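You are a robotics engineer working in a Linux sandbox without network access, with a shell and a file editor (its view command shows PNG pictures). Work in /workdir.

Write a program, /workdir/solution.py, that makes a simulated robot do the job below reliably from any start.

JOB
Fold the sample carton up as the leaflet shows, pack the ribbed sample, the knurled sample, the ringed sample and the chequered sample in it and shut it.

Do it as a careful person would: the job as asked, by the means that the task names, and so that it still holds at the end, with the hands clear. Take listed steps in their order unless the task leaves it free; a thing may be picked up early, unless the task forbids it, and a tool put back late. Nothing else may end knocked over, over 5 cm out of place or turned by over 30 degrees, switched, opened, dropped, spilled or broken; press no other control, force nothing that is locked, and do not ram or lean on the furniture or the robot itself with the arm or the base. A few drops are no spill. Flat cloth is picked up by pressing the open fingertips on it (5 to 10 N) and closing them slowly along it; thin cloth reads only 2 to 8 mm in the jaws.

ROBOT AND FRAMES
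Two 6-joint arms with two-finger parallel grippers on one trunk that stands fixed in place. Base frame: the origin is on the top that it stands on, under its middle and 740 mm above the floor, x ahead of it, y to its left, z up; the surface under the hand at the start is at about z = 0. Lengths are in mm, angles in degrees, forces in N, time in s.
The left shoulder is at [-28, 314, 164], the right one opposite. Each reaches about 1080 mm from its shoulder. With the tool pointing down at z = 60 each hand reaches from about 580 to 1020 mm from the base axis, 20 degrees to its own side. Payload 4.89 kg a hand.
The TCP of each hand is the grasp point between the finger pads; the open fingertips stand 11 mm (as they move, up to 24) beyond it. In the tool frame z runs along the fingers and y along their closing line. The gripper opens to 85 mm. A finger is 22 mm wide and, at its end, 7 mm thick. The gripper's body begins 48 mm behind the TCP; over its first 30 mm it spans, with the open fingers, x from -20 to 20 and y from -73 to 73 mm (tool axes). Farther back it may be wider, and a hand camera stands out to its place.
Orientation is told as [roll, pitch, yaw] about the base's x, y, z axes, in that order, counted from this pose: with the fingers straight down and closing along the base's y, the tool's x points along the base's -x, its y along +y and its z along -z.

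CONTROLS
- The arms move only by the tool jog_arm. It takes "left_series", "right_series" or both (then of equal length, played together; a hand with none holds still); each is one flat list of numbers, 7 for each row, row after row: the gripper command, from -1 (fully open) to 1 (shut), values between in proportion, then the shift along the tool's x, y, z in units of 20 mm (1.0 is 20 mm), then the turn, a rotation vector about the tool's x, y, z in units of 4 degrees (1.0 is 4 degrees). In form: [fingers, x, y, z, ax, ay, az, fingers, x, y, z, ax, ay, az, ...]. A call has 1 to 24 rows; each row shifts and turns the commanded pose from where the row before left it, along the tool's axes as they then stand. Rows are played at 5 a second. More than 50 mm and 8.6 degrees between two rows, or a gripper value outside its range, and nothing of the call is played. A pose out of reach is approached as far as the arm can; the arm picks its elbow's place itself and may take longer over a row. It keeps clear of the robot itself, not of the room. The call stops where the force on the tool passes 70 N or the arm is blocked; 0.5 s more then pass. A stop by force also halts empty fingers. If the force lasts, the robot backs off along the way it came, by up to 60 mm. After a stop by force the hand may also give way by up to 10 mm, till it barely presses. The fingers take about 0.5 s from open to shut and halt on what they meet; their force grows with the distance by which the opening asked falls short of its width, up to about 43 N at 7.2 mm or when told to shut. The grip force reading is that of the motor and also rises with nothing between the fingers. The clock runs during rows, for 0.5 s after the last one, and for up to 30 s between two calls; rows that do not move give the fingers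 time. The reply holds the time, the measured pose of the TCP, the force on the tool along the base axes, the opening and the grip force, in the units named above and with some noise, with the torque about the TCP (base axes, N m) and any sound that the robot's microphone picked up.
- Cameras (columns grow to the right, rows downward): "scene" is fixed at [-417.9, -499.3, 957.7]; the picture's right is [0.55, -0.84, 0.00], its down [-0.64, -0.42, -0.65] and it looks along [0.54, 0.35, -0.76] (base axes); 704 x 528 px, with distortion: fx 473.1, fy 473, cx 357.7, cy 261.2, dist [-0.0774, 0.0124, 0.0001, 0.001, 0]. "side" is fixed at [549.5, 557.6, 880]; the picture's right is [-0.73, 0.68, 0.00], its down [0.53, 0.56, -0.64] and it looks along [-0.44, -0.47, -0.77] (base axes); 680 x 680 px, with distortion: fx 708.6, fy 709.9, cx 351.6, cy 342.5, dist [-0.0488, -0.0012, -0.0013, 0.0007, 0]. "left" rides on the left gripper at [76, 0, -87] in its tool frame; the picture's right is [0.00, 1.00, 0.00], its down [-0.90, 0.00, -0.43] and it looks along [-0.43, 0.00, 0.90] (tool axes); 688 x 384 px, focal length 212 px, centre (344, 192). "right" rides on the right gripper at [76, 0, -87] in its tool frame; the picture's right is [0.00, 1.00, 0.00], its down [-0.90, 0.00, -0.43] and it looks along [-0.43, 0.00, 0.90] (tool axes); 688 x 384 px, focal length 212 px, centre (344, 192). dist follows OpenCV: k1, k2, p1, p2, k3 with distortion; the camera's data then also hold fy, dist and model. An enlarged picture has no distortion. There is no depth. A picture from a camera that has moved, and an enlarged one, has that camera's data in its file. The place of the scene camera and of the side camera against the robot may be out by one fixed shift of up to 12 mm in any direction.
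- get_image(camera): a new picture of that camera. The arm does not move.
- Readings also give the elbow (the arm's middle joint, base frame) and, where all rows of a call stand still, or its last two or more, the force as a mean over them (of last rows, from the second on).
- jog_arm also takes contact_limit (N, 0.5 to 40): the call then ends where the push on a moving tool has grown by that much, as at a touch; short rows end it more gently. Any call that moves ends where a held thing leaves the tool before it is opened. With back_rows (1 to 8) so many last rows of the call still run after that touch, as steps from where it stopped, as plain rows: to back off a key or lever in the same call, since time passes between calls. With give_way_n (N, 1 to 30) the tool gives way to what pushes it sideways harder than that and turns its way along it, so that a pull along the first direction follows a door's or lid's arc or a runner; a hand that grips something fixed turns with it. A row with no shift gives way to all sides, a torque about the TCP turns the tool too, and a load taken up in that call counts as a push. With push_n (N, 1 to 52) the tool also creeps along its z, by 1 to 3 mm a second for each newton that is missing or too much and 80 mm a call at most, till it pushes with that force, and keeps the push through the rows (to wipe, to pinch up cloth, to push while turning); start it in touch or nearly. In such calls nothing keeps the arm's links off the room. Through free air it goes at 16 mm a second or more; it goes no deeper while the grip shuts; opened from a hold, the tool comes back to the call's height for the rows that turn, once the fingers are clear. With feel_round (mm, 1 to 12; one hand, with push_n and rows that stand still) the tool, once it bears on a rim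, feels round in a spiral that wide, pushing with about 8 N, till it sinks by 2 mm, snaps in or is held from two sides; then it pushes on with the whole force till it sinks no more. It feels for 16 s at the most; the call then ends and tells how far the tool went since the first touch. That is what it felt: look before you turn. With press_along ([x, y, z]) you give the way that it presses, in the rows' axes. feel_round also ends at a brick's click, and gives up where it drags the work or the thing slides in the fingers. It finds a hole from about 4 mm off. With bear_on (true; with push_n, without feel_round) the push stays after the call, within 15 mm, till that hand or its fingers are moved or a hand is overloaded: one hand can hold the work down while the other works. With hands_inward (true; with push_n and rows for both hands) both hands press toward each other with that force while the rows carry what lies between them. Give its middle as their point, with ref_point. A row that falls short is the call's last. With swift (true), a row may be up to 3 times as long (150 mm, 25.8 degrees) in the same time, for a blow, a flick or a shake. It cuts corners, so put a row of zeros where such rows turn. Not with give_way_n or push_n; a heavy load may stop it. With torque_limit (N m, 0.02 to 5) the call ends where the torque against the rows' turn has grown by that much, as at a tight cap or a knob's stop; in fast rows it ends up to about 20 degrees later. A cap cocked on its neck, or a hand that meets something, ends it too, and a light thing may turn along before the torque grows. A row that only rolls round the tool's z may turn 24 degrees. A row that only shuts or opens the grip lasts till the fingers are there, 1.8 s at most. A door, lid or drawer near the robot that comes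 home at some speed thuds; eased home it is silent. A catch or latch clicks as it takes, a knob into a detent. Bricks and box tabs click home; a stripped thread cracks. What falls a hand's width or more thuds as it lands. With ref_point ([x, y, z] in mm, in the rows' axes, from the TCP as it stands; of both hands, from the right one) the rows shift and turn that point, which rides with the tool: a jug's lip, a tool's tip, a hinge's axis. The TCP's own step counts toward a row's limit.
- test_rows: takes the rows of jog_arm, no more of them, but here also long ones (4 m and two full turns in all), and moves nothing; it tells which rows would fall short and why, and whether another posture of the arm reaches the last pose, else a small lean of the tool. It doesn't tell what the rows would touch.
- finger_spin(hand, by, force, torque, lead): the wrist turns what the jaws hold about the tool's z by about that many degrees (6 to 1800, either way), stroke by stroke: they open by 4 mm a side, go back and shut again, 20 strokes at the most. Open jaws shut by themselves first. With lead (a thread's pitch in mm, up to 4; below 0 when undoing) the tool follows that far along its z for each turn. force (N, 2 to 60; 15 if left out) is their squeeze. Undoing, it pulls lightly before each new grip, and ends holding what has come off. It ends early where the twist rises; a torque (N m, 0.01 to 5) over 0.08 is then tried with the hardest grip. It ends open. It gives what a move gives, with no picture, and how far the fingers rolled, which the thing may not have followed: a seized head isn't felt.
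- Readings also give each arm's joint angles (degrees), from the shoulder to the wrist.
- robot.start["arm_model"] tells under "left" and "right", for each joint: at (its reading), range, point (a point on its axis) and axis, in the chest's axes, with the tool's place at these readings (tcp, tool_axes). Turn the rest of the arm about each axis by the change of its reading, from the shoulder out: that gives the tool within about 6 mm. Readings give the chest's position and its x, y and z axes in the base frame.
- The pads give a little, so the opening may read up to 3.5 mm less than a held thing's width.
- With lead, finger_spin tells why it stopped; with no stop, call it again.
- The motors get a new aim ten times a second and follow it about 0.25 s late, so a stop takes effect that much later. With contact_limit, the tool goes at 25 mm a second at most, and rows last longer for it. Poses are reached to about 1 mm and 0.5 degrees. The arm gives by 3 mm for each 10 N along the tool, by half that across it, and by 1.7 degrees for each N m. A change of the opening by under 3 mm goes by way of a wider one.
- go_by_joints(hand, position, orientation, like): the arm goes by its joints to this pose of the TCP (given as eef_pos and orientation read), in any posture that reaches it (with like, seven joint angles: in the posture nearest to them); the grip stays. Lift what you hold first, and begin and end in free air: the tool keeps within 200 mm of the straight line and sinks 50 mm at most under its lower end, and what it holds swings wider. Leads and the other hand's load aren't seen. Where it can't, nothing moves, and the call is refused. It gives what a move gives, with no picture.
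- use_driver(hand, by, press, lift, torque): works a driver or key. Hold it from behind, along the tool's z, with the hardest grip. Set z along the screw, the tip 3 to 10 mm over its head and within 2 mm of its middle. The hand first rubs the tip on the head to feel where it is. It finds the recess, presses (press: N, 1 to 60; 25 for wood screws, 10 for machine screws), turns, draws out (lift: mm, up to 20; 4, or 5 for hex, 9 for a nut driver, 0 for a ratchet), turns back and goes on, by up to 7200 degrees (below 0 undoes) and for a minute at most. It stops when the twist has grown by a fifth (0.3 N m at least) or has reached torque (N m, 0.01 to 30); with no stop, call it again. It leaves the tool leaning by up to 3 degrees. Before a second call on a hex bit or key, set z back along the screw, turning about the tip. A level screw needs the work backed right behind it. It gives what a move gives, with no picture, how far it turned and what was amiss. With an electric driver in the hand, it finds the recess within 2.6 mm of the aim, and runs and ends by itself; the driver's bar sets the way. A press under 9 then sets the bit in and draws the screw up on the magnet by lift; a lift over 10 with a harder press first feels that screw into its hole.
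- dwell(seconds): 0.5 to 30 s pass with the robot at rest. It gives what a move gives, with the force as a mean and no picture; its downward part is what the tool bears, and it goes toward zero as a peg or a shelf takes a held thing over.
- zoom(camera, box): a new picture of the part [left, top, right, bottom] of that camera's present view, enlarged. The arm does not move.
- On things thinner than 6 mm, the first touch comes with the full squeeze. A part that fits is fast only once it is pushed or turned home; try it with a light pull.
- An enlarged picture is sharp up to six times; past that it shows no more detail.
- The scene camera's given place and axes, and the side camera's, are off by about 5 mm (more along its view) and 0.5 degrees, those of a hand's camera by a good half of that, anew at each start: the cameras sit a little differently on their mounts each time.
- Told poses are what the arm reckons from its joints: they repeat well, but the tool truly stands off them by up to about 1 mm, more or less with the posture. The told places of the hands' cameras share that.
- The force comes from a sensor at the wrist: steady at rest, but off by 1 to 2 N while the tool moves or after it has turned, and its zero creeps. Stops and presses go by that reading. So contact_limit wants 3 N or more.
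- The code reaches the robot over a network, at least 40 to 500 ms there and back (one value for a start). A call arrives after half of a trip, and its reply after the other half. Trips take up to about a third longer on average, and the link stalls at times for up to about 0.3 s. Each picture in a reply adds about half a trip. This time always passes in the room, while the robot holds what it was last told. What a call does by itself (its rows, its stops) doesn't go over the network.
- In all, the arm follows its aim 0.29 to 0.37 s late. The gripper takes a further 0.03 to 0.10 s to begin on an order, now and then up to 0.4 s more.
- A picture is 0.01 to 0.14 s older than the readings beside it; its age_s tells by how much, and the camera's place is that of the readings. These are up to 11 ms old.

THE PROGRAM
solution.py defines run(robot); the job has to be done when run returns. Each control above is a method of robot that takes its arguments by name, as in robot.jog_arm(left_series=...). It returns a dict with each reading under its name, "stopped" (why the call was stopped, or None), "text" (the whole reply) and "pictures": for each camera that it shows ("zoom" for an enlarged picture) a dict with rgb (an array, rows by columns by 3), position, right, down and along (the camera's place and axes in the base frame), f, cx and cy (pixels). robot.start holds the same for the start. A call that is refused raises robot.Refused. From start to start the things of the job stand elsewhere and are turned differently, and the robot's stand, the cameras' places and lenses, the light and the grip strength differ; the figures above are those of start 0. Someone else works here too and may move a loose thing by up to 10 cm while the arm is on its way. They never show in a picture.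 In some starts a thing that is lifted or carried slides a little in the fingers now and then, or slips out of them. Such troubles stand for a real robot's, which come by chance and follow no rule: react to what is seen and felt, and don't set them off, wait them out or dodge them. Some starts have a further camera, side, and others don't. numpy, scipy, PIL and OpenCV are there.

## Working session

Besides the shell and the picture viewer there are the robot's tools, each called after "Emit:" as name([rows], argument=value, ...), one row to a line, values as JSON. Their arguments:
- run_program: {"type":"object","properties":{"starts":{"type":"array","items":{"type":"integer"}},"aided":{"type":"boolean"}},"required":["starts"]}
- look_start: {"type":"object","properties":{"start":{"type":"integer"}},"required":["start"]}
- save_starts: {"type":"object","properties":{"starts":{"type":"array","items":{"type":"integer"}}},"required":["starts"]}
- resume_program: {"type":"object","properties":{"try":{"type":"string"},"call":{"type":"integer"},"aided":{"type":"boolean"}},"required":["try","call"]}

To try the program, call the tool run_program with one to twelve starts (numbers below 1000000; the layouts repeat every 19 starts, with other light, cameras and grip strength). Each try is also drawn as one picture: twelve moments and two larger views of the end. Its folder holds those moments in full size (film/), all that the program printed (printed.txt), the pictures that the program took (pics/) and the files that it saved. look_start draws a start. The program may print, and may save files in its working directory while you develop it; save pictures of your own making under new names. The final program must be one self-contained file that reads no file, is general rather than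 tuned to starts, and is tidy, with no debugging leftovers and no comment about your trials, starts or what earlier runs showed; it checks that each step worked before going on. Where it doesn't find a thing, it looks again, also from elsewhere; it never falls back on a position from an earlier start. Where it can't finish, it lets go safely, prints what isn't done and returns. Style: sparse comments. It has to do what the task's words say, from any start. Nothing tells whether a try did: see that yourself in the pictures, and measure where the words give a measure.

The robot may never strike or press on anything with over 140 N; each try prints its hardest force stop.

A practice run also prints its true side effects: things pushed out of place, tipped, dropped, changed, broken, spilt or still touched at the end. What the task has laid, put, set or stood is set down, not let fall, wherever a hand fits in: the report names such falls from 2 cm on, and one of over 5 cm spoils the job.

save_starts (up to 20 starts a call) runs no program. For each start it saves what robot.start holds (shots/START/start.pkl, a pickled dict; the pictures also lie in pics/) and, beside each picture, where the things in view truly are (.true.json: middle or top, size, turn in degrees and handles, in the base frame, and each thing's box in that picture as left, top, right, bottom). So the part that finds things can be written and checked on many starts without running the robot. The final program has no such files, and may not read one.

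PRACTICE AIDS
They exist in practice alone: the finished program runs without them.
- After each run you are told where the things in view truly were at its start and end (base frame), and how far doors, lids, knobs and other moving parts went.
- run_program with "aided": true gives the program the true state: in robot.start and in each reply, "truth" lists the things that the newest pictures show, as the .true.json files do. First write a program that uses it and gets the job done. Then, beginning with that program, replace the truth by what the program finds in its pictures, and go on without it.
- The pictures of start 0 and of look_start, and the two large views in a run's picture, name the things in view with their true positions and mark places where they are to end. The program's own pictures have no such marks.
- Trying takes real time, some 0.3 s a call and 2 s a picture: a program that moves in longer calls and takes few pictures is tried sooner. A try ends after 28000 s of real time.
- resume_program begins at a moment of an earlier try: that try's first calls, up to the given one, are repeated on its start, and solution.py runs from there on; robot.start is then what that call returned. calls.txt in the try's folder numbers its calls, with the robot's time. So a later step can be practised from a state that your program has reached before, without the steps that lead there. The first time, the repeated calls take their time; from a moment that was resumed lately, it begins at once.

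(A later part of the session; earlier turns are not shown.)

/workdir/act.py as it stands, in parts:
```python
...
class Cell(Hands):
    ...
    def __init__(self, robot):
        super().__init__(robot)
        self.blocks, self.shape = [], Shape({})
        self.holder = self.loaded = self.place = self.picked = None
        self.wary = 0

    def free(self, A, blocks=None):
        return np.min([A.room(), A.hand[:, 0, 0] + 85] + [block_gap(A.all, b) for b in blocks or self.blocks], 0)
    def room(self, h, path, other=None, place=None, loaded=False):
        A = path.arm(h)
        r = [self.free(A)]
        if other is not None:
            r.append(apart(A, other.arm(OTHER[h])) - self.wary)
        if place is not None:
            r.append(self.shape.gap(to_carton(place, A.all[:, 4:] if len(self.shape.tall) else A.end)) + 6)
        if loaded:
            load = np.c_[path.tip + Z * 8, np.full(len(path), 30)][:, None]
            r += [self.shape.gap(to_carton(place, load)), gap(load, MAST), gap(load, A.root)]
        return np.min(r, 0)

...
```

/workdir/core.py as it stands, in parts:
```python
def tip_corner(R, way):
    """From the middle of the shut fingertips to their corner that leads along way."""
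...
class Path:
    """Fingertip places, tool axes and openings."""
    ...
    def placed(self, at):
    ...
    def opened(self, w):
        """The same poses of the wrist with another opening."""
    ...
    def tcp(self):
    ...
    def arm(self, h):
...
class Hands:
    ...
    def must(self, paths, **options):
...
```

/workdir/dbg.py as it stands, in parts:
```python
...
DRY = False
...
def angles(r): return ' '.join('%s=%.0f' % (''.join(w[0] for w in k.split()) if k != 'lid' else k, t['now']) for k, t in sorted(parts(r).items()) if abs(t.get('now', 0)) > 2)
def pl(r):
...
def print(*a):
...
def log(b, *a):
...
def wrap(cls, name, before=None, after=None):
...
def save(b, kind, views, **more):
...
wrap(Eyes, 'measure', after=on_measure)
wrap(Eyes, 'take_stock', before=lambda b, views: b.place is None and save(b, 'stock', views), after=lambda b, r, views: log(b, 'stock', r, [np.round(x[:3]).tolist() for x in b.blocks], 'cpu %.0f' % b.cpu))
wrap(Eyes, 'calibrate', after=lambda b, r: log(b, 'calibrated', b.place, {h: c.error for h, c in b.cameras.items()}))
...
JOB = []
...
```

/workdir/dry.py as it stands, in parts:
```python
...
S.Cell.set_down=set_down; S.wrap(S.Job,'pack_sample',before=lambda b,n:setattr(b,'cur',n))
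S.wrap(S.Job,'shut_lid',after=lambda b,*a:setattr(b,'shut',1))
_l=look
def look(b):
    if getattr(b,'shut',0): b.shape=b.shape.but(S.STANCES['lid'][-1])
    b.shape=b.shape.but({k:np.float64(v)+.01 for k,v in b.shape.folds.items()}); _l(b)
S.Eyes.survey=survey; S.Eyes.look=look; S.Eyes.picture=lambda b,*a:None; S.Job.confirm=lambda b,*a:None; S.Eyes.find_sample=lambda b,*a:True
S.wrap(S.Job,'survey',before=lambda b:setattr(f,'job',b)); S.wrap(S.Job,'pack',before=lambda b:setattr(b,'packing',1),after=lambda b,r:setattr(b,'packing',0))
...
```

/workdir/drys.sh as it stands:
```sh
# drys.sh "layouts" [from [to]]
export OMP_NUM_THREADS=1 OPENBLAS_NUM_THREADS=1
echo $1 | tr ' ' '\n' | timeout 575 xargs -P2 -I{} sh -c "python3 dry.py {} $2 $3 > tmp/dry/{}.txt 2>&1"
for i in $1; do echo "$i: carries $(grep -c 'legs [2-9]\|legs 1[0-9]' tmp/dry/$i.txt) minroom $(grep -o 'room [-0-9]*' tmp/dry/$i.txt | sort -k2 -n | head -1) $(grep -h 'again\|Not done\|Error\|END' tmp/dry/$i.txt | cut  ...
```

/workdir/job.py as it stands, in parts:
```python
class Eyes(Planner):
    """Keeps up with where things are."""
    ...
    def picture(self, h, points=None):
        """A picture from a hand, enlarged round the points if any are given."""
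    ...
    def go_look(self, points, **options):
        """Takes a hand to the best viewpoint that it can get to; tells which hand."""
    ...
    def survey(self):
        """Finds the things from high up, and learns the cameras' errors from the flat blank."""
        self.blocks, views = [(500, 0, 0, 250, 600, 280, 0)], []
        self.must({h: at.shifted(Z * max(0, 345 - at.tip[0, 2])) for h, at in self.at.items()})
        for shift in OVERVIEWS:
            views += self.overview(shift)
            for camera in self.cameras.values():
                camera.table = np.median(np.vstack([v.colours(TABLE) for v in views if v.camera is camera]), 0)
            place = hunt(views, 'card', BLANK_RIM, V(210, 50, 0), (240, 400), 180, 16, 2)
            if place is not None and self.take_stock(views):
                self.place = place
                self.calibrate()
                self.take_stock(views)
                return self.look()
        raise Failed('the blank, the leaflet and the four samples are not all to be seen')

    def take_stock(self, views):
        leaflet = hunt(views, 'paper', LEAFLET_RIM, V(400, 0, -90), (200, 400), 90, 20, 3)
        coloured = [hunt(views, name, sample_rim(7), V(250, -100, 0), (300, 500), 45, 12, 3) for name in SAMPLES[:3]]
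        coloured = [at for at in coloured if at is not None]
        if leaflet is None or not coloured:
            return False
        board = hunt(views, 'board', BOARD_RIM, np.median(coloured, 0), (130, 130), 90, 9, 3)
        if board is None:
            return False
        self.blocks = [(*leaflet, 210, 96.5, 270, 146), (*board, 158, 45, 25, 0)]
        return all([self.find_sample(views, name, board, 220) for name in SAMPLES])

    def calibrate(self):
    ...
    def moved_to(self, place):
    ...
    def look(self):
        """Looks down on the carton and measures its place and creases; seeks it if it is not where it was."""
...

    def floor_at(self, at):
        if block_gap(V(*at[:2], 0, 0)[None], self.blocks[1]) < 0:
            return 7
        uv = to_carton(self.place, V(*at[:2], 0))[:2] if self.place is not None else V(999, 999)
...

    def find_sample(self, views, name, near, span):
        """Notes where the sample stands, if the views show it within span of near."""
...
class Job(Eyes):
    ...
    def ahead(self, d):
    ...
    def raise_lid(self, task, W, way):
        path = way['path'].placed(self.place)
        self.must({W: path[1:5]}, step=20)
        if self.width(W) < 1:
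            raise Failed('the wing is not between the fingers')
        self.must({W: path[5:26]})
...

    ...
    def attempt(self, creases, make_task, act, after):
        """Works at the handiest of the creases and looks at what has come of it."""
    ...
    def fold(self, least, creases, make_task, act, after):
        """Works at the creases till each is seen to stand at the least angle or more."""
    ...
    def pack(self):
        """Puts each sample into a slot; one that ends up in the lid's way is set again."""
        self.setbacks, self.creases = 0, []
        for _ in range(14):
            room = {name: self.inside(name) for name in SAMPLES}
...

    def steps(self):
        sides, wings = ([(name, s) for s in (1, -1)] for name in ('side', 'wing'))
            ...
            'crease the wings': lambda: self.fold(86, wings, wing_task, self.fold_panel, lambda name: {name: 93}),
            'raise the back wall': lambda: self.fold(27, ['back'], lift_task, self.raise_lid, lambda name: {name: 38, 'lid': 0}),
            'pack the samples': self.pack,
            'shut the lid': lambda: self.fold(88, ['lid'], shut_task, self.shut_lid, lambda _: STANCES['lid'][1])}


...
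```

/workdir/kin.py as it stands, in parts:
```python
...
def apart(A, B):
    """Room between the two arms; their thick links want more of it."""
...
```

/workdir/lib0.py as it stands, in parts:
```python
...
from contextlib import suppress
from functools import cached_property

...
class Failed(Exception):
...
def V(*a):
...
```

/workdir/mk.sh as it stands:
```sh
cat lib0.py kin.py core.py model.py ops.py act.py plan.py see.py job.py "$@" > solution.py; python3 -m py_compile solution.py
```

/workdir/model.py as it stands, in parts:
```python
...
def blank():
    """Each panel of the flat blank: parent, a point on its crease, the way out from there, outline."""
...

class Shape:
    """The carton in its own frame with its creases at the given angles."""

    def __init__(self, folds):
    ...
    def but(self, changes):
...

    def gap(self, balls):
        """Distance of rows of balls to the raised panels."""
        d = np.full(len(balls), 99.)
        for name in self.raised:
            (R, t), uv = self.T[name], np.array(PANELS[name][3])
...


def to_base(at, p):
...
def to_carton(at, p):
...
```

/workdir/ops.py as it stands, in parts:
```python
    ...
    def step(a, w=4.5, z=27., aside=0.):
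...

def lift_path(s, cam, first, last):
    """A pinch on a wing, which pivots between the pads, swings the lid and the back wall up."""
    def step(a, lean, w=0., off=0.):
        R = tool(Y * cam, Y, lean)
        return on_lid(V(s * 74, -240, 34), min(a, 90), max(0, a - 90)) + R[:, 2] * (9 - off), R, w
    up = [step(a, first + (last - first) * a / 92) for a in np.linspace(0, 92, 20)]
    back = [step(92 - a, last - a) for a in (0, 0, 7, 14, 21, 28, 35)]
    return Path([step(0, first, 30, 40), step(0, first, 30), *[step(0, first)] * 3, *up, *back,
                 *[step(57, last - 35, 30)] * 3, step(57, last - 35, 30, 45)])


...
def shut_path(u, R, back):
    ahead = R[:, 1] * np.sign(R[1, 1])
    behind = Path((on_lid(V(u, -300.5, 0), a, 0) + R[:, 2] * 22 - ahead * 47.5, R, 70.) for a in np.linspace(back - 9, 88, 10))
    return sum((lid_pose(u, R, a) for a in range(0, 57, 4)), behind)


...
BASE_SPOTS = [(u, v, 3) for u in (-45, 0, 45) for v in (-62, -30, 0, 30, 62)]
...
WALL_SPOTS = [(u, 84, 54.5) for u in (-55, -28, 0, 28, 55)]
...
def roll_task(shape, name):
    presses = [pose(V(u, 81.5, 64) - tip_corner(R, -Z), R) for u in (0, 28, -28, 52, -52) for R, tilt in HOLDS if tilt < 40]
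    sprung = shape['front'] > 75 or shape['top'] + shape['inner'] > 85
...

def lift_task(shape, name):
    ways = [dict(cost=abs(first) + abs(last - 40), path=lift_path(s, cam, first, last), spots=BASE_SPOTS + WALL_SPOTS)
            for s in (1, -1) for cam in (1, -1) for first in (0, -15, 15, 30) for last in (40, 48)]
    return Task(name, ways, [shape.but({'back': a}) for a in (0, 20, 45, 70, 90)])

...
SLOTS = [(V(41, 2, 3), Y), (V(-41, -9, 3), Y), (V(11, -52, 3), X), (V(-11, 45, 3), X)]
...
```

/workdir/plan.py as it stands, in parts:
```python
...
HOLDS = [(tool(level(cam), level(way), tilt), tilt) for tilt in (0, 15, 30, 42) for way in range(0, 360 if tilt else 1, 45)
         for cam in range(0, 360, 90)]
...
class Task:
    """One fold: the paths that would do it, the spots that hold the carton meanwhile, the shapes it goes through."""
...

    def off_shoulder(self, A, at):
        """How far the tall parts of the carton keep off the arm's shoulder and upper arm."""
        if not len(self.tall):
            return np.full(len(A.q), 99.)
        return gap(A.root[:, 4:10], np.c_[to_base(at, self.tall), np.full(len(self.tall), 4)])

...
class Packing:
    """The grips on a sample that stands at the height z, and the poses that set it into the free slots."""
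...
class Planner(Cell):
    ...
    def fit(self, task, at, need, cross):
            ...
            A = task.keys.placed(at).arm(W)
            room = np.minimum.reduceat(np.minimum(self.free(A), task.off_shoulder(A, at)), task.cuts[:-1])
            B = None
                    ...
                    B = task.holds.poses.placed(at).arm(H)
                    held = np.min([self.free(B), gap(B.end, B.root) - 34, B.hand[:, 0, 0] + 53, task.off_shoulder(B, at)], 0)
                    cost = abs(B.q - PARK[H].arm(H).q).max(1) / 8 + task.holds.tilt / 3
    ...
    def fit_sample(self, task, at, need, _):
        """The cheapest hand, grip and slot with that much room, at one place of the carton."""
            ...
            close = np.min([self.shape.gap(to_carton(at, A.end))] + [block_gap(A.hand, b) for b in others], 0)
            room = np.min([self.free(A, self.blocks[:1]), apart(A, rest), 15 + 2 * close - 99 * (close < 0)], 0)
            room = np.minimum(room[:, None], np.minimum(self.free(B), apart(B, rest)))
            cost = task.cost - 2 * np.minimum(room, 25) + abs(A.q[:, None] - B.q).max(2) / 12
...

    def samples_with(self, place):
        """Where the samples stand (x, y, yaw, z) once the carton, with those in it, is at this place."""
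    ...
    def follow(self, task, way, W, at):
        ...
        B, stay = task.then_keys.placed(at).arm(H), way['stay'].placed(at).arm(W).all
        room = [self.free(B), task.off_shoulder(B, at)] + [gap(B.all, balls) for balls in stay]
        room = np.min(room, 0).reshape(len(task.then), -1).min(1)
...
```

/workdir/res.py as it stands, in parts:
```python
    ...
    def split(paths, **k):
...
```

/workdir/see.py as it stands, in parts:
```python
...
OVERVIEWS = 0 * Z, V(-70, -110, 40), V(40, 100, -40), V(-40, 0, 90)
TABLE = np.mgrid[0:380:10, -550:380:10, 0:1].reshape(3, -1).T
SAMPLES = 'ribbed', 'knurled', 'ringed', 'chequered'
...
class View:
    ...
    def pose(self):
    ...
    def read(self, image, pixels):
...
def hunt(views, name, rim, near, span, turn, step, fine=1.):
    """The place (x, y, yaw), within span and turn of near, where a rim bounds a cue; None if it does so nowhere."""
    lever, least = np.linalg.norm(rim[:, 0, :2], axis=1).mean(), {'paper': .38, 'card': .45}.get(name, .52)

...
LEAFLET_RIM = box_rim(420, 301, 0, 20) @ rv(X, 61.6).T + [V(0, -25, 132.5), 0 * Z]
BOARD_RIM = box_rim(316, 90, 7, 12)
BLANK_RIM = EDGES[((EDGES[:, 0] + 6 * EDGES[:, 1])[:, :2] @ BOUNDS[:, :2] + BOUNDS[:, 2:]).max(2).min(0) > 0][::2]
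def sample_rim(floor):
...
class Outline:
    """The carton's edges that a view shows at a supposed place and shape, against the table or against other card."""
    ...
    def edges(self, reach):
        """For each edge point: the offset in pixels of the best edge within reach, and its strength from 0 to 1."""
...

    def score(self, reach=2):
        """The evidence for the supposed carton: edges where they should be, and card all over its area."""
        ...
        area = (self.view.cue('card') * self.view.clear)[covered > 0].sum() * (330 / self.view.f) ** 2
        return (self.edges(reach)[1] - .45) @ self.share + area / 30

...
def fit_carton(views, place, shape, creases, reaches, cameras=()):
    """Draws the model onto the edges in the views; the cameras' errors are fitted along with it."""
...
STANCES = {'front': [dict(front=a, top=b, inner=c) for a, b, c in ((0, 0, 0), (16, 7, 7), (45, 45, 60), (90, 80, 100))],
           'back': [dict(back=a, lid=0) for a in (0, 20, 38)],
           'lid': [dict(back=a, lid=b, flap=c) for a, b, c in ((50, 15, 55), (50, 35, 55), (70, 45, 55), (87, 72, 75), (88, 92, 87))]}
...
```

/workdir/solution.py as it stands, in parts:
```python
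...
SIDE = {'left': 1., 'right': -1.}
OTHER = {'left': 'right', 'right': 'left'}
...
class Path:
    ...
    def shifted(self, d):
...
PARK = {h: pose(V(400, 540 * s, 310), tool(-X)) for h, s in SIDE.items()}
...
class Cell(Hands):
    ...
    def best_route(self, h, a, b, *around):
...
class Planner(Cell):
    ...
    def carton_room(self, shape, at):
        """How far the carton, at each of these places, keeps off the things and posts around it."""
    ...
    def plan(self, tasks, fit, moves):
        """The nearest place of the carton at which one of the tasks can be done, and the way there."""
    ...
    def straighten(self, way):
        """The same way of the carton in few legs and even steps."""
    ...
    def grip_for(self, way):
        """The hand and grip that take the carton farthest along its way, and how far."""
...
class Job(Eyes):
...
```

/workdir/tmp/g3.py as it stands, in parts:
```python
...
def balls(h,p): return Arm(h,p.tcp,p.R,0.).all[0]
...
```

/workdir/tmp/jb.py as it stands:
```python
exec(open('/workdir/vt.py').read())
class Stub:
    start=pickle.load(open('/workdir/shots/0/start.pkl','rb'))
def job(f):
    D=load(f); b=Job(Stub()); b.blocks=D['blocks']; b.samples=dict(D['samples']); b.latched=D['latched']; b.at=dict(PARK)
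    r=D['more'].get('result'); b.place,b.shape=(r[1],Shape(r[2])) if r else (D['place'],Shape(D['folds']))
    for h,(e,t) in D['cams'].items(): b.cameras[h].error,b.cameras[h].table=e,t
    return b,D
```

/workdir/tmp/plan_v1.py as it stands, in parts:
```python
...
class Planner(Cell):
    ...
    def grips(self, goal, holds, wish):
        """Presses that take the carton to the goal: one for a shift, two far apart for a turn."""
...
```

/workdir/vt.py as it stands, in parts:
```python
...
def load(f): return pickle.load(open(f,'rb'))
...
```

```bash
cd /workdir; grep -l "sample is not where" runs/0[56]*/log.txt; mkdir -p bak4; cp *.py bak4/; python3 - <<'E'
def sub(f,a,b):
    s=open(f).read(); assert s.count(a)==1,(f,a,s.count(a)); open(f,'w').write(s.replace(a,b))
# survey
sub('job.py','''        """Finds the things from high up, and learns the cameras' errors from the flat blank."""
        self.blocks, views = [(500, 0, 0, 250, 600, 280, 0)], []''','''        """Finds the things from high up, and learns the cameras' errors from the flat blank."""
        self.blocks, views = [UNEXPLORED], []''')
sub('job.py','''            place = hunt(views, 'card', BLANK_RIM, V(210, 50, 0), (240, 400), 180, 16, 2)
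            if place is not None and self.take_stock(views):
                self.place = place
                self.calibrate()
                self.take_stock(views)
                return self.look()
        raise Failed('the blank, the leaflet and the four samples are not all to be seen')

    def take_stock(self, views):
        leaflet = hunt(views, 'paper', LEAFLET_RIM, V(400, 0, -90), (200, 400), 90, 20, 3)
        coloured = [hunt(views, name, sample_rim(7), V(250, -100, 0), (300, 500), 45, 12, 3) for name in SAMPLES[:3]]
        coloured = [at for at in coloured if at is not None]
        if leaflet is None or not coloured:
            return False
        board = hunt(views, 'board', BOARD_RIM, np.median(coloured, 0), (130, 130), 90, 9, 3)
        if board is None:
            return False
        self.blocks = [(*leaflet, 210, 96.5, 270, 146), (*board, 158, 45, 25, 0)]
        return all([self.find_sample(views, name, board, 220) for name in SAMPLES])
''','''            if self.place is None and self.find_leaflet(views):
                self.place = hunt(views, 'card', BLANK_RIM, V(210, 50, 0), (240, 400), 180, 16, 2)
                if self.place is not None:
                    self.calibrate()
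                    self.find_leaflet(views)
            if self.place is not None and self.take_stock(views):
                return self.look()
        raise Failed('the blank, the leaflet and the four samples are not all to be seen')

    def find_leaflet(self, views):
        leaflet = hunt(views, 'paper', LEAFLET_RIM, V(400, 0, -90), (200, 400), 90, 20, 3)
        if leaflet is not None:
            self.blocks[0] = *leaflet, 210, 96.5, 270, 146
        return leaflet is not None

    def take_stock(self, views):
        coloured = [hunt(views, name, sample_rim(7), V(250, -100, 0), (300, 500), 45, 12, 3) for name in SAMPLES[:3]]
        coloured = [at for at in coloured if at is not None]
        board = hunt(views, 'board', BOARD_RIM, np.median(coloured, 0), (130, 130), 90, 9, 3) if coloured else None
        if board is None:
            return False
        self.blocks[1:] = [(*board, 158, 45, 25, 0)]
        return all([self.find_sample(views, name, board, 220) for name in SAMPLES])
''')
sub('see.py',"TABLE = np.mgrid","UNEXPLORED = 500, 0, 0, 250, 600, 280, 0\nTABLE = np.mgrid")
sub('see.py',"{'paper': .38, 'card': .45}","{'paper': .38, 'card': .45, 'board': .45}")
sub('see.py','''    def score(self, reach=2):''','''    def score(self, inner=1):''')
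sub('see.py','''(self.edges(reach)[1] - .45) @ self.share + area / 30''','''(self.edges(2)[1] - .45) @ (self.share * np.where(self.outer, 1, inner)) + area / 30''')
# lid check
sub('job.py','''    def floor_at(self, at):''','''    def lid_is_flush(self):
        """Looks at the lowered lid slantwise, since a gap does not show from above."""
        rim = to_base(self.place, self.shape.rim)
        for way in (X, -X, -Y):
            with suppress(Failed):
                view = self.picture(self.go_look(rim, turns=(0, 90, 180, 270), aside=self.ahead(way) * 200 - Z * 70), rim)
                fits = [fit_carton([view], self.place, self.shape.but({**SHUT, 'lid': a}), [], (18, 10, 5, 3)) for a in (93, 86, 79, 70)]
                place, self.shape = max(fits, key=lambda fit: Outline(view, *fit).score(inner=0))
                self.moved_to(place)
                return self.shape['lid'] > 90
        raise Failed('the lid cannot be seen from the side')

    def floor_at(self, at):''')
sub('model.py','''

class Shape:''','''SHUT = {'back': 88, 'lid': 93, 'flap': 86, ('wing', 1): 92, ('wing', -1): 92}


class Shape:''')
sub('job.py','''    def steps(self):''','''    def shut(self):
        """Shuts the lid till it is seen to lie flush; one that has sunk too far back is first raised again."""
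        self.setbacks, self.creases = 0, ['back', 'lid', 'flap']
        for _ in range(6):
            if self.shape['back'] + self.shape['lid'] < 25 and self.tried['lift'] < 2:
                self.tried['lift'] += 1
                self.attempt(['back'], partial(lift_task, spots=WALL_SPOTS), self.raise_lid, lambda name: {name: 38})
                continue
            self.attempt(['lid'], shut_task, self.shut_lid, lambda _: SHUT)
            if self.shape['back'] + self.shape['lid'] > 155 and self.lid_is_flush():
                return
        raise Failed('the lid does not stay down')

    def steps(self):''')
sub('job.py',"lambda: self.fold(88, ['lid'], shut_task, self.shut_lid, lambda _: STANCES['lid'][1])}","self.shut}")
sub('job.py',"lambda name: {name: 38, 'lid': 0}","lambda name: {name: 38, 'lid': self.shape['lid']}")
sub('lib0.py',"import cached_property","import cached_property, partial")
# lift
sub('ops.py','''def lift_path(s, cam, first, last):''','''def lift_path(s, cam, first, last, back, lid):''')
sub('ops.py','''min(a, 90), max(0, a - 90)) + R[:, 2] * (9 - off), R, w
    up = [step(a, first + (last - first) * a / 92) for a in np.linspace(0, 92, 20)]
    back = [step(92 - a, last - a) for a in (0, 0, 7, 14, 21, 28, 35)]
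    return Path([step(0, first, 30, 40), step(0, first, 30), *[step(0, first)] * 3, *up, *back,
''','''min(a, 90), lid + max(0, a - 90)) + R[:, 2] * (9 - off), R, w
    up = [step(*x) for x in np.linspace((back, first), (92, last), 20)]
    down = [step(92 - a, last - a) for a in (0, 0, 7, 14, 21, 28, 35)]
    return Path([step(back, first, 30, 40), step(back, first, 30), *[step(back, first)] * 3, *up, *down,
''')
sub('ops.py','''def lift_task(shape, name):
    ways = [dict(cost=abs(first) + abs(last - 40), path=lift_path(s, cam, first, last), spots=BASE_SPOTS + WALL_SPOTS)
            for s in (1, -1) for cam in (1, -1) for first in (0, -15, 15, 30) for last in (40, 48)]
    return Task(name, ways, [shape.but({'back': a}) for a in (0, 20, 45, 70, 90)])''','''def lift_task(shape, name, spots=BASE_SPOTS + WALL_SPOTS):
    ways = [dict(cost=abs(first) + abs(last - 40), path=lift_path(s, cam, first, last, shape['back'], shape['lid']), spots=spots)
            for s in (1, -1) for cam in (1, -1) for first in (0, -15, 15, 30) for last in (40, 48)]
    return Task(name, ways, [shape.but({'back': a}) for a in np.linspace(shape['back'], 92, 6)])''')
sub('job.py','''        self.must({W: path[1:5]}, step=20)
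''','''        self.must({W: path[[1, 1, 1]]}, step=20)
        self.must({W: path[2:5]})
''')
sub('ops.py',"np.linspace(back - 9, 88, 10))","np.linspace(max(19, back - 9), 88, 10))")
# holder and tall parts
sub('plan.py','''    def off_shoulder(self, A, at):
        """How far the tall parts of the carton keep off the arm's shoulder and upper arm."""
        if not len(self.tall):
            return np.full(len(A.q), 99.)
        return gap(A.root[:, 4:10], np.c_[to_base(at, self.tall), np.full(len(self.tall), 4)])''','''    def off_lid(self, balls, at):
        """How far the tall parts of the carton keep off rows of balls."""
        if not len(self.tall):
            return np.full(len(balls), 99.)
        return gap(balls, np.c_[to_base(at, self.tall), np.full(len(self.tall), 4)])''')
sub('plan.py',"task.off_shoulder(A, at)), task.cuts","task.off_lid(A.root[:, 4:10], at)), task.cuts")
sub('plan.py',"B.hand[:, 0, 0] + 53, task.off_shoulder(B, at)], 0)","B.hand[:, 0, 0] + 53, task.off_lid(B.all[:, 4:-18], at)], 0)")
sub('plan.py',"task.off_shoulder(B, at)] +","task.off_lid(B.root[:, 4:10], at)] +")
sub('plan.py','''            room = np.min([self.free(A, self.blocks[:1]), apart(A, rest), 15 + 2 * close - 99 * (close < 0)], 0)
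            room = np.minimum(room[:, None], np.minimum(self.free(B), apart(B, rest)))''','''            room = np.min([self.free(A, self.blocks[:1]), apart(A, rest), 15 + 2 * close - 99 * (close < 0), self.past_lid(A, at)], 0)
            room = np.minimum(room[:, None], np.min([self.free(B), apart(B, rest), self.past_lid(B, at)], 0))''')
sub('plan.py','''    def samples_with(self, place):''','''    def past_lid(self, A, at):
        """How far the hand keeps off the raised lid on its way down to these poses."""
        return np.min([self.shape.gap(to_carton(at, A.all[:, 4:] + (0, 0, z, 0)), LID) for z in (0, 25, 50, 75)], 0) - 6

    def samples_with(self, place):''')
sub('model.py','''    def gap(self, balls):
        """Distance of rows of balls to the raised panels."""
        d = np.full(len(balls), 99.)
        for name in self.raised:''','''    def gap(self, balls, names=None):
        """Distance of rows of balls to the named panels, else to the raised ones."""
        d = np.full(len(balls), 99.)
        for name in names or self.raised:''')
sub('model.py',"SHUT = {","LID = 'lid', 'flap', ('wing', 1), ('wing', -1)\nSHUT = {")
sub('act.py',"A.all[:, 4:] if len(self.shape.tall) else A.end)) + 6)","A.all[:, 4:] if len(self.shape.tall) else A.end)) + self.leeway)")
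sub('act.py',"        self.wary = 0\n\n    def free","        self.wary, self.leeway = 0, 6\n\n    def free")
sub('job.py',"        self.setbacks, self.creases = 0, []\n        for _ in range(14):","        self.setbacks, self.creases, self.leeway = 0, [], -2\n        for _ in range(14):")
sub('job.py',"self.setbacks, self.creases = 0, ['back', 'lid', 'flap']","self.setbacks, self.creases, self.leeway = 0, ['back', 'lid', 'flap'], 6")
# press
sub('ops.py',"presses = [pose(V(u, 81.5, 64) - tip_corner(R, -Z), R) for u in (0, 28, -28, 52, -52) for R, tilt in HOLDS if tilt < 40]",
 "presses = [pose(V(u, 81.5 - 8 * max(0, R[1, 2]), 64) - tip_corner(R, -Z), R)\n               for u in (0, 28, -28, 52, -52) for R, tilt in HOLDS if tilt < 40]")
sub('dbg.py',"wrap(Eyes, 'take_stock', before=lambda b, views: b.place is None and save(b, 'stock', views), after","""_score = Outline.score
def score(o, inner=1):
    r = _score(o, inner)
    if not inner: JOB[0].flush = o.view; JOB[0].scores = getattr(JOB[0], 'scores', []) + [round(float(r))]
    return r
Outline.score = score
def on_flush(b, r):
    if DRY: return
    t = {'truth': b.flush.truth or []}; p = pl(t); save(b, 'flush', [b.flush])
    log(b, 'flush', r, b.scores, 'eye', to_carton(b.place, b.flush.pose[0]).round(), None if p is None else b.place - p, [x for x in angles(t).split() if x[:2] in ('li', 'bw', 'lf')]); b.scores = []
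wrap(Eyes, 'lid_is_flush', after=on_flush)
wrap(Eyes, 'find_leaflet', before=lambda b, views: b.place is None and save(b, 'stock', views))
wrap(Eyes, 'take_stock', after""")
sub('dry.py',"S.Eyes.survey=survey;","S.Eyes.lid_is_flush=lambda b:bool(b.go_look(S.to_base(b.place,b.shape.rim),turns=(0,90,180,270),aside=b.ahead(S.X)*200-S.Z*70)) and not print('flush eye',[S.to_carton(b.place,p.tcp[0]+p.R[0]@S.EYE) for p in b.at.values()]);S.Eyes.survey=survey;")
E
sh mk.sh dbg.py; ls tmp/dry/*_7.pkl | wc -l; sed -i 's/st); *$/st); job.leeway=getattr(job,"leeway",6)/' dry.py; time sh drys.sh "0 1 2 3 4 5 6 7 8 9 10 11 12 13 14 15 16 17 18" 7
```

```text
19
0: carries 0 minroom  
1: carries 0 minroom  
2: carries 8 minroom room 10  1 END 897|
3: carries 11 minroom room 11  1 END 992|
4: carries 9 minroom room 6  1 END 896|
5: carries 8 minroom room 14  1 END 900|
6: carries 4 minroom room 14  1 END 850|
7: carries 2 minroom room 10  1 END 872|
8: carries 10 minroom room 10  1 END 950|
9: carries 8 minroom room 9  1 END 865|
10: carries 8 minroom room 9  1 END 880|
11: carries 6 minroom room 10  1 END 854|
12: carries 7 minroom room 9  1 END 872|
13: carries 13 minroom room 9  1 END 1010|
14: carries 9 minroom room 8  1 END 888|
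15: carries 10 minroom room 5  1 END 949|
16: carries 6 minroom room 9  1 END 850|
17: carries 7 minroom room 9  1 END 867|
18: carries 11 minroom room 8  1 END 960|
real	9m35.306s
user	0m0.278s
sys	0m0.111s
```

```bash
cd /workdir; ls -l --time-style=+%H:%M tmp/dry/{0,1,2,3,18}.txt tmp/dry/{0,1}_{7,8,9,10}.pkl; pgrep -fa dry.py; pkill -f dry.py; tail -7 dry.py; OMP_NUM_THREADS=1 timeout -s INT 100 python3 -u dry.py 0 7 2>&1 | tail -25 | cut -c1-170
```

```text
-rw-r--r-- 1 agent agent       0 14:25 tmp/dry/0.txt
-rw-r--r-- 1 agent agent 4104527 09:30 tmp/dry/0_10.pkl
-rw-r--r-- 1 agent agent 4104279 09:29 tmp/dry/0_7.pkl
-rw-r--r-- 1 agent agent 4105010 14:25 tmp/dry/0_8.pkl
-rw-r--r-- 1 agent agent 4104509 09:30 tmp/dry/0_9.pkl
-rw-r--r-- 1 agent agent       0 14:25 tmp/dry/1.txt
-rw-r--r-- 1 agent agent    2534 09:37 tmp/dry/18.txt
-rw-r--r-- 1 agent agent 4105752 13:09 tmp/dry/1_10.pkl
-rw-r--r-- 1 agent agent 4105010 13:09 tmp/dry/1_7.pkl
-rw-r--r-- 1 agent agent 4105437 14:25 tmp/dry/1_8.pkl
-rw-r--r-- 1 agent agent 4106526 13:09 tmp/dry/1_9.pkl
-rw-r--r-- 1 agent agent    2290 09:30 tmp/dry/2.txt
-rw-r--r-- 1 agent agent    2592 09:32 tmp/dry/3.txt
if k0:
    st,f.r=pickle.load(open(f'dry/{N}_{k0}.pkl','rb')); job.__dict__.update(st)
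try:
    for k,(title,step) in list(enumerate(steps))[k0:k1]:
        step(); pickle.dump(({k:v for k,v in job.__dict__.items() if k!='robot'},f.r),open(f'dry/{N}_{k+1}.pkl','wb'))
except S.Failed as e: print('Not done',title,e)
print('END',round(f.r['time_s']))
  File "/workdir/solution.py", line 978, in plan
    found = [f for f in (fit(t, grid[order[k]], need, cross) for t, ok in zip(tasks, fits[:, k]) if ok) if f]
                        ^^^^^^^^^^^^^^^^^^^^^^^^^^^^^^^^^^^^^^^^^^^^^^^^^^^^^^^^^^^^^^^^^^^^^^^^^^^^^^^
  File "/workdir/solution.py", line 978, in <genexpr>
    found = [f for f in (fit(t, grid[order[k]], need, cross) for t, ok in zip(tasks, fits[:, k]) if ok) if f]
                         ~~~^^^^^^^^^^^^^^^^^^^^^^^^^^^^^^^^
  File "/workdir/solution.py", line 936, in fit_sample
    room = np.minimum(room[:, None], np.min([self.free(B), apart(B, rest), self.past_lid(B, at)], 0))
                                                                           ~~~~~~~~~~~~~^^^^^^^
  File "/workdir/solution.py", line 946, in past_lid
    return np.min([self.shape.gap(to_carton(at, A.all[:, 4:] + (0, 0, z, 0)), LID) for z in (0, 25, 50, 75)], 0) - 6
                                  ~~~~~~~~~^^^^^^^^^^^^^^^^^^^^^^^^^^^^^^^^^
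  File "/workdir/solution.py", line 412, in to_carton
    q[..., :3] = (q[..., :3] - V(at[0], at[1], 0)) @ rv(Z, at[2])
                                                     ~~^^^^^^^^^^
  File "/workdir/solution.py", line 46, in rv
    return cv2.Rodrigues(unit(axis) * math.radians(deg))[0]
                         ~~~~^^^^^^
  File "/workdir/solution.py", line 30, in unit
    return a / np.linalg.norm(a, axis=-1, keepdims=True)
               ~~~~~~~~~~~~~~^^^^^^^^^^^^^^^^^^^^^^^^^^^
    def _norm_dispatcher(x, ord=None, axis=None, keepdims=None):
    
KeyboardInterrupt
```

```bash
cd /workdir; cat > tmp/s6.py <<'E'
exec(open('/workdir/tmp/jb.py').read())
for f in ('70/d493','68/d396','67/d526'):
    b,D=job('runs/063_start%s_look.pkl'%f); name='chequered'
    t=Packing(name,7,b.shape,SLOTS); at=b.place
    A=t.grips.opened(64).placed(b.samples[name]).arm('right'); B=t.puts.opened(54).placed(at).arm('right')
    print(f,'pick',b.past_lid(A,at).round(),'\n put',b.past_lid(B,at).round())
    for b.leeway in (6,-2):
        t0=time.time(); r=b.fit_sample(t,at,8,0); print(b.leeway,r and r[2:],time.time()-t0)
E
OMP_NUM_THREADS=1 python3 tmp/s6.py;  OMP_NUM_THREADS=1 timeout -s INT 60 python3 -u dry.py 0 7 2>&1 | head -12 | cut -c1-170
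```

```text
70/d493 pick [-11. -19. -17. -19.  21. -10. -18. -10. -24. -10. -12. -10.  53.  -1. -43.  -2. -43.  -2.  23.  -1.] 
 put [ 47.  47.  37.  37.  40.  40.  90.  93.  41.  58.  49.  30.  24.  51.  57.  93.  58.  41.  30.  49.  51.  24.  93.  57.  38.  66.  57.  27. -10.  53.  -6.  93.  66.  38.  27.  57.  53.  -2.  93.
  -6.]
6 None 0.014903068542480469
-2 None 0.014147281646728516
68/d396 pick [72. 68. 48. 68. 93. 82. 29. 51. 52. 51. 71. 81. 93. 90. 16. 35. 21. 35. 93. 90.] 
 put [ 43.  43.  34.  34.  36.  36.  86.  93.  36.  54.  46.  26.  16.  46.  45.  93.  54.  36.  26.  46.  46.  17.  93.  45.  32.  44.  54.  22. -19.  49. -26.  93.  44.  32.  22.  54.  49. -10.  93.
 -26.]
6 ('right', np.int64(11), np.int64(21)) 0.13562440872192383
-2 ('right', np.int64(11), np.int64(21)) 0.13225722312927246
67/d526 pick [81. 62. 81. 85. 93. 51. 65. 93. 65. 86. 93. 65. 93. 47. 53. 93. 53. 93. 93. 51.] 
 put [ 49.  49.  37.  37.  41.  41.  89.  93.  41.  60.  49.  29.  23.  52.  62.  93.  60.  41.  29.  49.  52.  24.  93.  69.  37.  45.  56.  26. -11.  55.  33.  93.  45.  37.  26.  56.  55.   8.  93.
  33.]
6 ('right', np.int64(14), np.int64(24)) 0.5401685237884521
-2 ('right', np.int64(14), np.int64(24)) 0.6592113971710205
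[0 t709] plan back right [140.  165.   10.9] cost 0 room 15 legs 3 cpu 1
[9 t727] plan back right [140.  165.   10.9] cost 0 room 15 legs 1 cpu 0
Traceback (most recent call last):
  File "/workdir/dry.py", line 54, in <module>
    step(); pickle.dump(({k:v for k,v in job.__dict__.items() if k!='robot'},f.r),open(f'dry/{N}_{k+1}.pkl','wb'))
    ~~~~^^
  File "/workdir/solution.py", line 1817, in g
    t = time.process_time(); r = f(b, *a, **k); b.cpu = time.process_time() - t
                                 ~^^^^^^^^^^^^
  File "/workdir/solution.py", line 1725, in pack
    self.pack_sample(todo[0])
    ~~~~~~~~~~~~~~~~^^^^^^^^^
```

```bash
cd /workdir; cat > tmp/s7.py <<'E'
import sys,pickle,time,numpy as np; sys.path.insert(0,'/workdir'); import solution as S
from solution import *
import builtins; print=builtins.print
class Stub: start=pickle.load(open('/workdir/shots/0/start.pkl','rb'))
for N in (0,1):
    st,_=pickle.load(open(f'tmp/dry/{N}_8.pkl','rb')); b=Job(Stub()); b.__dict__.update(st)
    print(b.place,b.samples,b.shape['back'],b.shape['lid'],b.tried.most_common(2))
    name='ribbed'; t=Packing(name,b.samples[name][3],b.shape,SLOTS); at=b.place
    A=t.grips.opened(64).placed(b.samples[name]).arm('right'); B=t.puts.opened(54).placed(at).arm('right')
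    print('pick',b.past_lid(A,at).round(),b.free(A,b.blocks[:1]).round(),'\n put',b.past_lid(B,at).round(),t.pairs.sum())
    for b.leeway in (6,-2):
        t0=time.time(); r=b.fit_sample(t,at,8,0); print(b.leeway,r and r[2:],time.time()-t0)
E
OMP_NUM_THREADS=1 python3 tmp/s7.py
```

```text
[140.  165.   10.9] {'ribbed': array([  97., -279.,  -62.,    7.]), 'knurled': array([ 166., -246.,  -67.,    7.]), 'ringed': array([ 235., -214.,  -63.,    7.]), 'chequered': array([ 304., -182.,  -67.,    7.])} 88.01 92.01 [(((('side', 1), 0), 'right'), 1), (((('side', -1), 23), 'left'), 1)]
pick [ 93.  93.  93.  93.  93.  93.  93.  93.  93.  93.  93.  93.  93. -17.  93.  93.  93.  93.  93. -17.] [ -89.  -77.  -83.  -77. -200. -200.  -49.  -28.  -82.  -28. -200. -200. -200. -200.  -13.   18.  -44.   18. -200. -200.] 
 put [-19. -19. -19. -19. -19. -19. -19. -19. -18. -18. -18. -18. -18. -18. -18. -18. -18. -18. -18. -18. -18. -18. -18. -18. -20. -20. -20. -20. -20. -20. -20. -20. -20. -20. -20. -20. -20. -20. -20.
 -20.] 0
6 None 0.01564645767211914
-2 None 0.01528620719909668
[187. 142.   0.] {'ribbed': array([ 179., -278.,  -75.,    7.]), 'knurled': array([ 254., -263.,  -80.,    7.]), 'ringed': array([ 328., -247.,  -76.,    7.]), 'chequered': array([ 402., -231.,  -80.,    7.])} 88.01 92.01 [(((('side', 1), 3), 'left'), 1), (((('side', -1), 27), 'left'), 1)]
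pick [93. 93. 93. 93. 93. 93. 93. 93. 93. 93. 93. 93. 93. 93. 93. 93. 93. 93. 93. 93.] [ -58.  -37.  -37.  -37.  -88.  -76.    7.   -8.  -27.   -8.  -88.  -76. -200. -107.    0.   34.   10.   24. -200. -107.] 
 put [-19. -19. -19. -19. -19. -19. -19. -19. -18. -18. -18. -18. -18. -18. -18. -18. -18. -18. -18. -18. -18. -18. -18. -18. -20. -20. -20. -20. -20. -20. -20. -20. -20. -20. -20. -20. -20. -20. -20.
 -20.] 0
6 None 0.01526498794555664
-2 None 0.014980077743530273
```

```bash
cd /workdir; sed -i "s/setattr(b,'shut',1)/setattr(b,'done',1)/; s/getattr(b,'shut',0)/getattr(b,'done',0)/" dry.py; sed -i 's/^echo \$1 | tr/for i in $1; do rm -f tmp\/dry\/$i.txt; touch tmp\/dry\/$i.txt; done\necho $1 | tr/; s/python3 dry.py/python3 -u dry.py/' drys.sh; time sh drys.sh "0 1 2 3 4 5 6 7 8 9 10 11 12 13 14 15 16 17 18" 7; grep -h "flush eye" tmp/dry/*.txt | cut -c1-100 | head -19
```

```text
0: carries 3 minroom room 13  1 END 984|
1: carries 1 minroom room 18  1 END 760|
2: carries 3 minroom room 18  1 END 924|
3: carries 5 minroom room 17  1 END 1014|
4: carries 3 minroom room 8  1 END 979|
5: carries 2 minroom room 16  1 END 937|
6: carries 1 minroom room 18  1 END 855|
7: carries 15 minroom room 26  11 Trying again: there is no clear way for the arms| 1 Not done pack the samples not all samples are in the carton| 1 END 817|
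8: carries 4 minroom room 10  1 END 965|
9: carries 1 minroom room 20  1 END 861|
10: carries 5 minroom room 22  1 END 943|
11: carries 4 minroom room 22  1 END 898|
12: carries 2 minroom room 27  1 END 900|
13: carries 6 minroom room 8  1 END 1051|
14: carries 1 minroom room 16  1 END 888|
15: carries 3 minroom room 15  1 END 950|
16: carries 1 minroom room 29  1 END 850|
17: carries 1 minroom room 20  1 END 884|
18: carries 3 minroom room 8  1 END 978|
flush eye [array([199.7,  -0.5, 260. ]), array([-108.6, -553.1,  421. ])]
flush eye [array([151.3,  12.3, 260. ]), array([ -72.5, -645.2,  421. ])]
flush eye [array([163.4,  33.7, 260. ]), array([-300.2, -621.1,  421. ])]
flush eye [array([157.4,  26.1, 260. ]), array([-204.8, -618.4,  421. ])]
flush eye [array([199.8,  -0.4, 260. ]), array([-205.4, -632.1,  421. ])]
flush eye [array([161.5, 405. , 421. ]), array([149.8,   3.2, 330. ])]
flush eye [array([166.9, 404.7, 421. ]), array([150.1,   6.2, 260. ])]
flush eye [array([162.8,  33.1, 260. ]), array([-294. , -644.9,  421. ])]
flush eye [array([159.9, 392.7, 421. ]), array([199.6,  -0.7, 260. ])]
flush eye [array([149.8,   2.7, 260. ]), array([  52. , -661.2,  421. ])]
flush eye [array([150.5,   8.8, 330. ]), array([ -52.5, -663.2,  421. ])]
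flush eye [array([199.8,  -0.4, 260. ]), array([-225.3, -602.7,  421. ])]
flush eye [array([150.6,   9.3, 330. ]), array([ -18.4, -637.1,  421. ])]
flush eye [array([149.8,   0.9, 260. ]), array([  79.6, -671.2,  421. ])]
flush eye [array([109.4, 377.5, 421. ]), array([150.2,   7.1, 260. ])]
flush eye [array([151.1,  11.4, 260. ]), array([ -40.3, -633. ,  421. ])]
flush eye [array([199.7,  -0.5, 260. ]), array([-103.7, -541.9,  421. ])]
flush eye [array([150.1,   6.2, 260. ]), array([  30.5, -652.6,  421. ])]
real	2m27.523s
user	4m35.993s
sys	0m2.772s
```

```bash
cd /workdir; head -12 tmp/dry/7.txt | cut -c1-140; cat > tmp/s7.py <<'E'
import sys,pickle,time,numpy as np; sys.path.insert(0,'/workdir'); import solution as S
from solution import *
import builtins; print=builtins.print; S.DRY=True
class Stub: start=pickle.load(open('/workdir/shots/0/start.pkl','rb')); n=0
st,_=pickle.load(open(f'tmp/dry/7_8.pkl','rb')); b=Job(Stub()); b.__dict__.update(st); b.leeway=-2
name='ribbed'; how,way=b.plan([Packing(name,7,b.shape,SLOTS)],b.fit_sample,0); print(b.place,way[-1],{h:p.tip for h,p in b.at.items()})
for b.leeway in (6,-2):
    print({h:b.room(h,b.at[h],None,b.place) for h in SIDE})
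    if len(way)>1:
        h,g,n=b.grip_for(b.straighten(way)); g=g.placed(b.place); print(h,g.tip,b.room(h,g+g.shifted(Z*62),None,b.place),b.best_route(h,b.at[h],g.shifted(Z*62),PARK[OTHER[h]],b.place)[0])
E
OMP_NUM_THREADS=1 python3 tmp/s7.py
```

```text
[0 t602] plan back right [193.7  85.   -9. ] cost 0 room 26 legs 3 cpu 0
[9 t615] plan back right [193.7  85.   -9. ] cost 0 room 26 legs 1 cpu 0
[23 t650] plan ribbed right [193.7  85.   -9. ] [-0.3  0.  -1. ] legs 1 cpu 0
[38 t680] plan knurled right [193.7 125.   -9. ] [-0.5  0.  -0.9] legs 3 cpu 0
[48 t700] plan knurled right [193.7 125.   -9. ] [-0.5  0.  -0.9] legs 1 cpu 0
[62 t728] plan ringed right [193.7 125.   -9. ] [-0.5  0.  -0.9] legs 1 cpu 0
[77 t762] plan chequered right [ 73.7 165.  -99. ] [-0.5  0.  -0.9] legs 21 cpu 26
[87 t783] plan chequered right [ 80.3 165.  -89. ] [-0.5  0.  -0.9] legs 7 cpu 5
[96 t800] plan chequered right [ 69.4 174.1 -86.3] [-0.5  0.  -0.9] legs 3 cpu 4
Trying again: there is no clear way for the arms
[98 t801] plan chequered right [ 69.4 174.1 -86.3] [-0.5  0.  -0.9] legs 3 cpu 5
Trying again: there is no clear way for the arms
[0 t650] plan ribbed right [193.7  85.   -9. ] [-0.3  0.  -1. ] legs 1 cpu 0
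[193.7  85.   -9. ] [193.7  85.   -9. ] {'left': array([[238.1,  -6.5, 207.5]]), 'right': array([[ 400., -540.,  310.]])}
{'left': array([90.6]), 'right': array([25.8])}
{'left': array([90.6]), 'right': array([25.8])}
```

```bash
cd /workdir; cat > tmp/s7.py <<'E'
import sys,pickle,time,numpy as np; sys.path.insert(0,'/workdir'); import solution as S
from solution import *
import builtins; print=builtins.print; S.DRY=True
class Stub: start=pickle.load(open('/workdir/shots/0/start.pkl','rb')); n=0
st,_=pickle.load(open(f'tmp/dry/7_8.pkl','rb')); b=Job(Stub()); b.__dict__.update(st); b.leeway=-2
name='chequered'; print(b.samples, b.blocks); t=Packing(name,7,b.shape,SLOTS[2:])
for at in ((193.7,125,-9),(193,165,-9),(213,205,-20),(150,200,20),(150,165,-45)):
  at=V(*at)
  for h in SIDE:
    A=t.grips.opened(64).placed(b.samples[name]).arm(h); B=t.puts.opened(54).placed(at).arm(h); ok=b.free(A,b.blocks[:1])>0
    print(at,h,'carton room',b.carton_room(b.shape,at),np.flatnonzero(ok),'free',b.free(A,b.blocks[:1])[ok],'lid',b.past_lid(A,at)[ok],'puts',np.minimum(b.free(B),b.past_lid(B,at)).reshape(5,-1).max(1))
  for b.leeway in (6,-2): print(b.leeway,b.fit_sample(t,at,4,0))
E
OMP_NUM_THREADS=1 python3 tmp/s7.py | cut -c1-250
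```

```text
{'ribbed': array([ 242., -308.,   84.,    7.]), 'knurled': array([ 167., -296.,   79.,    7.]), 'ringed': array([  92., -284.,   83.,    7.]), 'chequered': array([  16., -273.,   79.,    7.])} [(385.0, 34.0, -100.0, 210.0, 96.5, 270.0, 146.0), (130.7
[193.7 125.   -9. ] left carton room [17.7] [ 0  1  2  3  4  5  6  8 10 11 12 13 14 16 18 19] free [22.3 22.3 22.3 22.3 16.7 44.1 28.4 28.4 16.7 44.1 10.3  5.1  7.2  7.2 10.3  5.1] lid [40.5 40.5 40.5 40.5 43.4 12.6 32.  32.  43.4 12.6 37.4 -0.4 27.8
[193.7 125.   -9. ] right carton room [17.7] [13] free [13.5] lid [23.7] puts [25.8 25.8 25.8 25.8 25.8]
6 (np.float64(3.1252937923100346), <solution.Packing object at 0x7f2fd84ac050>, 'right', np.int64(13), np.int64(13))
-2 (np.float64(3.1252937923100346), <solution.Packing object at 0x7f2fd84ac050>, 'right', np.int64(13), np.int64(13))
[193. 165.  -9.] left carton room [8.5] [ 0  1  2  3  4  5  6  8 10 11 12 13 14 16 18 19] free [22.3 22.3 22.3 22.3 16.7 44.1 28.4 28.4 16.7 44.1 10.3  5.1  7.2  7.2 10.3  5.1] lid [ 58.6  58.6  58.6  58.6  59.2   5.3  54.2  54.2  59.2   5.3  55.  -1
[193. 165.  -9.] right carton room [8.5] [13] free [13.5] lid [55.6] puts [25.8 25.8 25.8 25.8 25.8]
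6 None
-2 None
[213. 205. -20.] left carton room [-25.5] [ 0  1  2  3  4  5  6  8 10 11 12 13 14 16 18 19] free [22.3 22.3 22.3 22.3 16.7 44.1 28.4 28.4 16.7 44.1 10.3  5.1  7.2  7.2 10.3  5.1] lid [ 84.1  84.1  84.1  84.1  80.3  19.2  85.7  85.7  80.3  19.2  80.5 
[213. 205. -20.] right carton room [-25.5] [13] free [13.5] lid [93.] puts [25.8 25.8 25.8  1.  25.8]
6 None
-2 None
[150. 200.  20.] left carton room [37.] [ 0  1  2  3  4  5  6  8 10 11 12 13 14 16 18 19] free [22.3 22.3 22.3 22.3 16.7 44.1 28.4 28.4 16.7 44.1 10.3  5.1  7.2  7.2 10.3  5.1] lid [ 76.7  76.7  76.7  76.7  78.   14.6  91.9  91.9  78.   14.6  81.6 -2
[150. 200.  20.] right carton room [37.] [13] free [13.5] lid [93.] puts [25.8 25.8 25.8 23.2 23.2]
6 None
-2 None
[150. 165. -45.] left carton room [-65.5] [ 0  1  2  3  4  5  6  8 10 11 12 13 14 16 18 19] free [22.3 22.3 22.3 22.3 16.7 44.1 28.4 28.4 16.7 44.1 10.3  5.1  7.2  7.2 10.3  5.1] lid [ 93.   93.   93.   93.   93.   32.2  76.4  76.4  93.   32.2  93.  
[150. 165. -45.] right carton room [-65.5] [13] free [13.5] lid [54.2] puts [25.8 25.8 25.8 25.8 25.8]
6 None
-2 None
```

```bash
cd /workdir; python3 - <<'E'
def sub(f,a,b):
    s=open(f).read(); assert s.count(a)==1,(f,a,s.count(a)); open(f,'w').write(s.replace(a,b))
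sub('act.py','''            r.append(self.shape.gap(to_carton(place, A.all[:, 4:] if len(self.shape.tall) else A.end)) + self.leeway)
''','''            # A raised lid stands less exactly than the walls do, and gets twice the room.
            tall = len(self.shape.tall) > 0
            clear = self.shape.gap(to_carton(place, A.all[:, 4:] if tall else A.end)) + 6
            r += [clear, clear / (1 + tall)]
''')
sub('act.py',"self.wary, self.leeway = 0, 6","self.wary = 0")
sub('job.py',"self.setbacks, self.creases, self.leeway = 0, [], -2","self.setbacks, self.creases = 0, []")
sub('job.py',"self.setbacks, self.creases, self.leeway = 0, ['back', 'lid', 'flap'], 6","self.setbacks, self.creases = 0, ['back', 'lid', 'flap']")
E
sh mk.sh dbg.py; time sh drys.sh "0 1 2 3 4 5 6 7 8 9 10 11 12 13 14 15 16 17 18" 7; cut -c1-120 tmp/dry/7.txt
```

```text
0: carries 3 minroom room 13  1 END 984|
1: carries 1 minroom room 18  1 END 760|
2: carries 3 minroom room 18  1 END 924|
3: carries 5 minroom room 17  1 END 1014|
4: carries 3 minroom room 8  1 END 979|
5: carries 2 minroom room 16  1 END 937|
6: carries 1 minroom room 18  1 END 855|
7: carries 5 minroom room 26  1 Not done pack the samples no hand gets to a place to look from| 1 END 861|
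8: carries 4 minroom room 10  1 END 965|
9: carries 1 minroom room 20  1 END 861|
10: carries 5 minroom room 22  1 END 943|
11: carries 4 minroom room 22  1 END 899|
12: carries 2 minroom room 27  1 END 901|
13: carries 6 minroom room 8  1 END 1051|
14: carries 1 minroom room 16  1 END 888|
15: carries 3 minroom room 15  1 END 950|
16: carries 1 minroom room 29  1 END 850|
17: carries 1 minroom room 20  1 END 884|
18: carries 3 minroom room 8  1 END 983|
[0 t602] plan back right [193.7  85.   -9. ] cost 0 room 26 legs 3 cpu 0
[9 t615] plan back right [193.7  85.   -9. ] cost 0 room 26 legs 1 cpu 0
[23 t650] plan ribbed right [193.7  85.   -9. ] [-0.3  0.  -1. ] legs 1 cpu 0
[38 t680] plan knurled right [193.7 125.   -9. ] [-0.5  0.  -0.9] legs 3 cpu 0
[48 t700] plan knurled right [193.7 125.   -9. ] [-0.5  0.  -0.9] legs 1 cpu 0
[62 t728] plan ringed right [193.7 125.   -9. ] [-0.5  0.  -0.9] legs 1 cpu 0
[77 t762] plan chequered right [ 73.7 165.  -99. ] [-0.5  0.  -0.9] legs 21 cpu 25
[87 t784] plan chequered right [ 80.3 165.  -89. ] [-0.5  0.  -0.9] legs 7 cpu 4
[96 t800] plan chequered right [ 69.4 174.1 -86.3] [-0.5  0.  -0.9] legs 3 cpu 4
[107 t828] plan chequered right [ 69.4 174.1 -86.3] [-0.5  0.  -0.9] legs 1 cpu 0
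Not done pack the samples no hand gets to a place to look from
END 861
real	1m59.251s
user	3m44.188s
sys	0m2.316s
```

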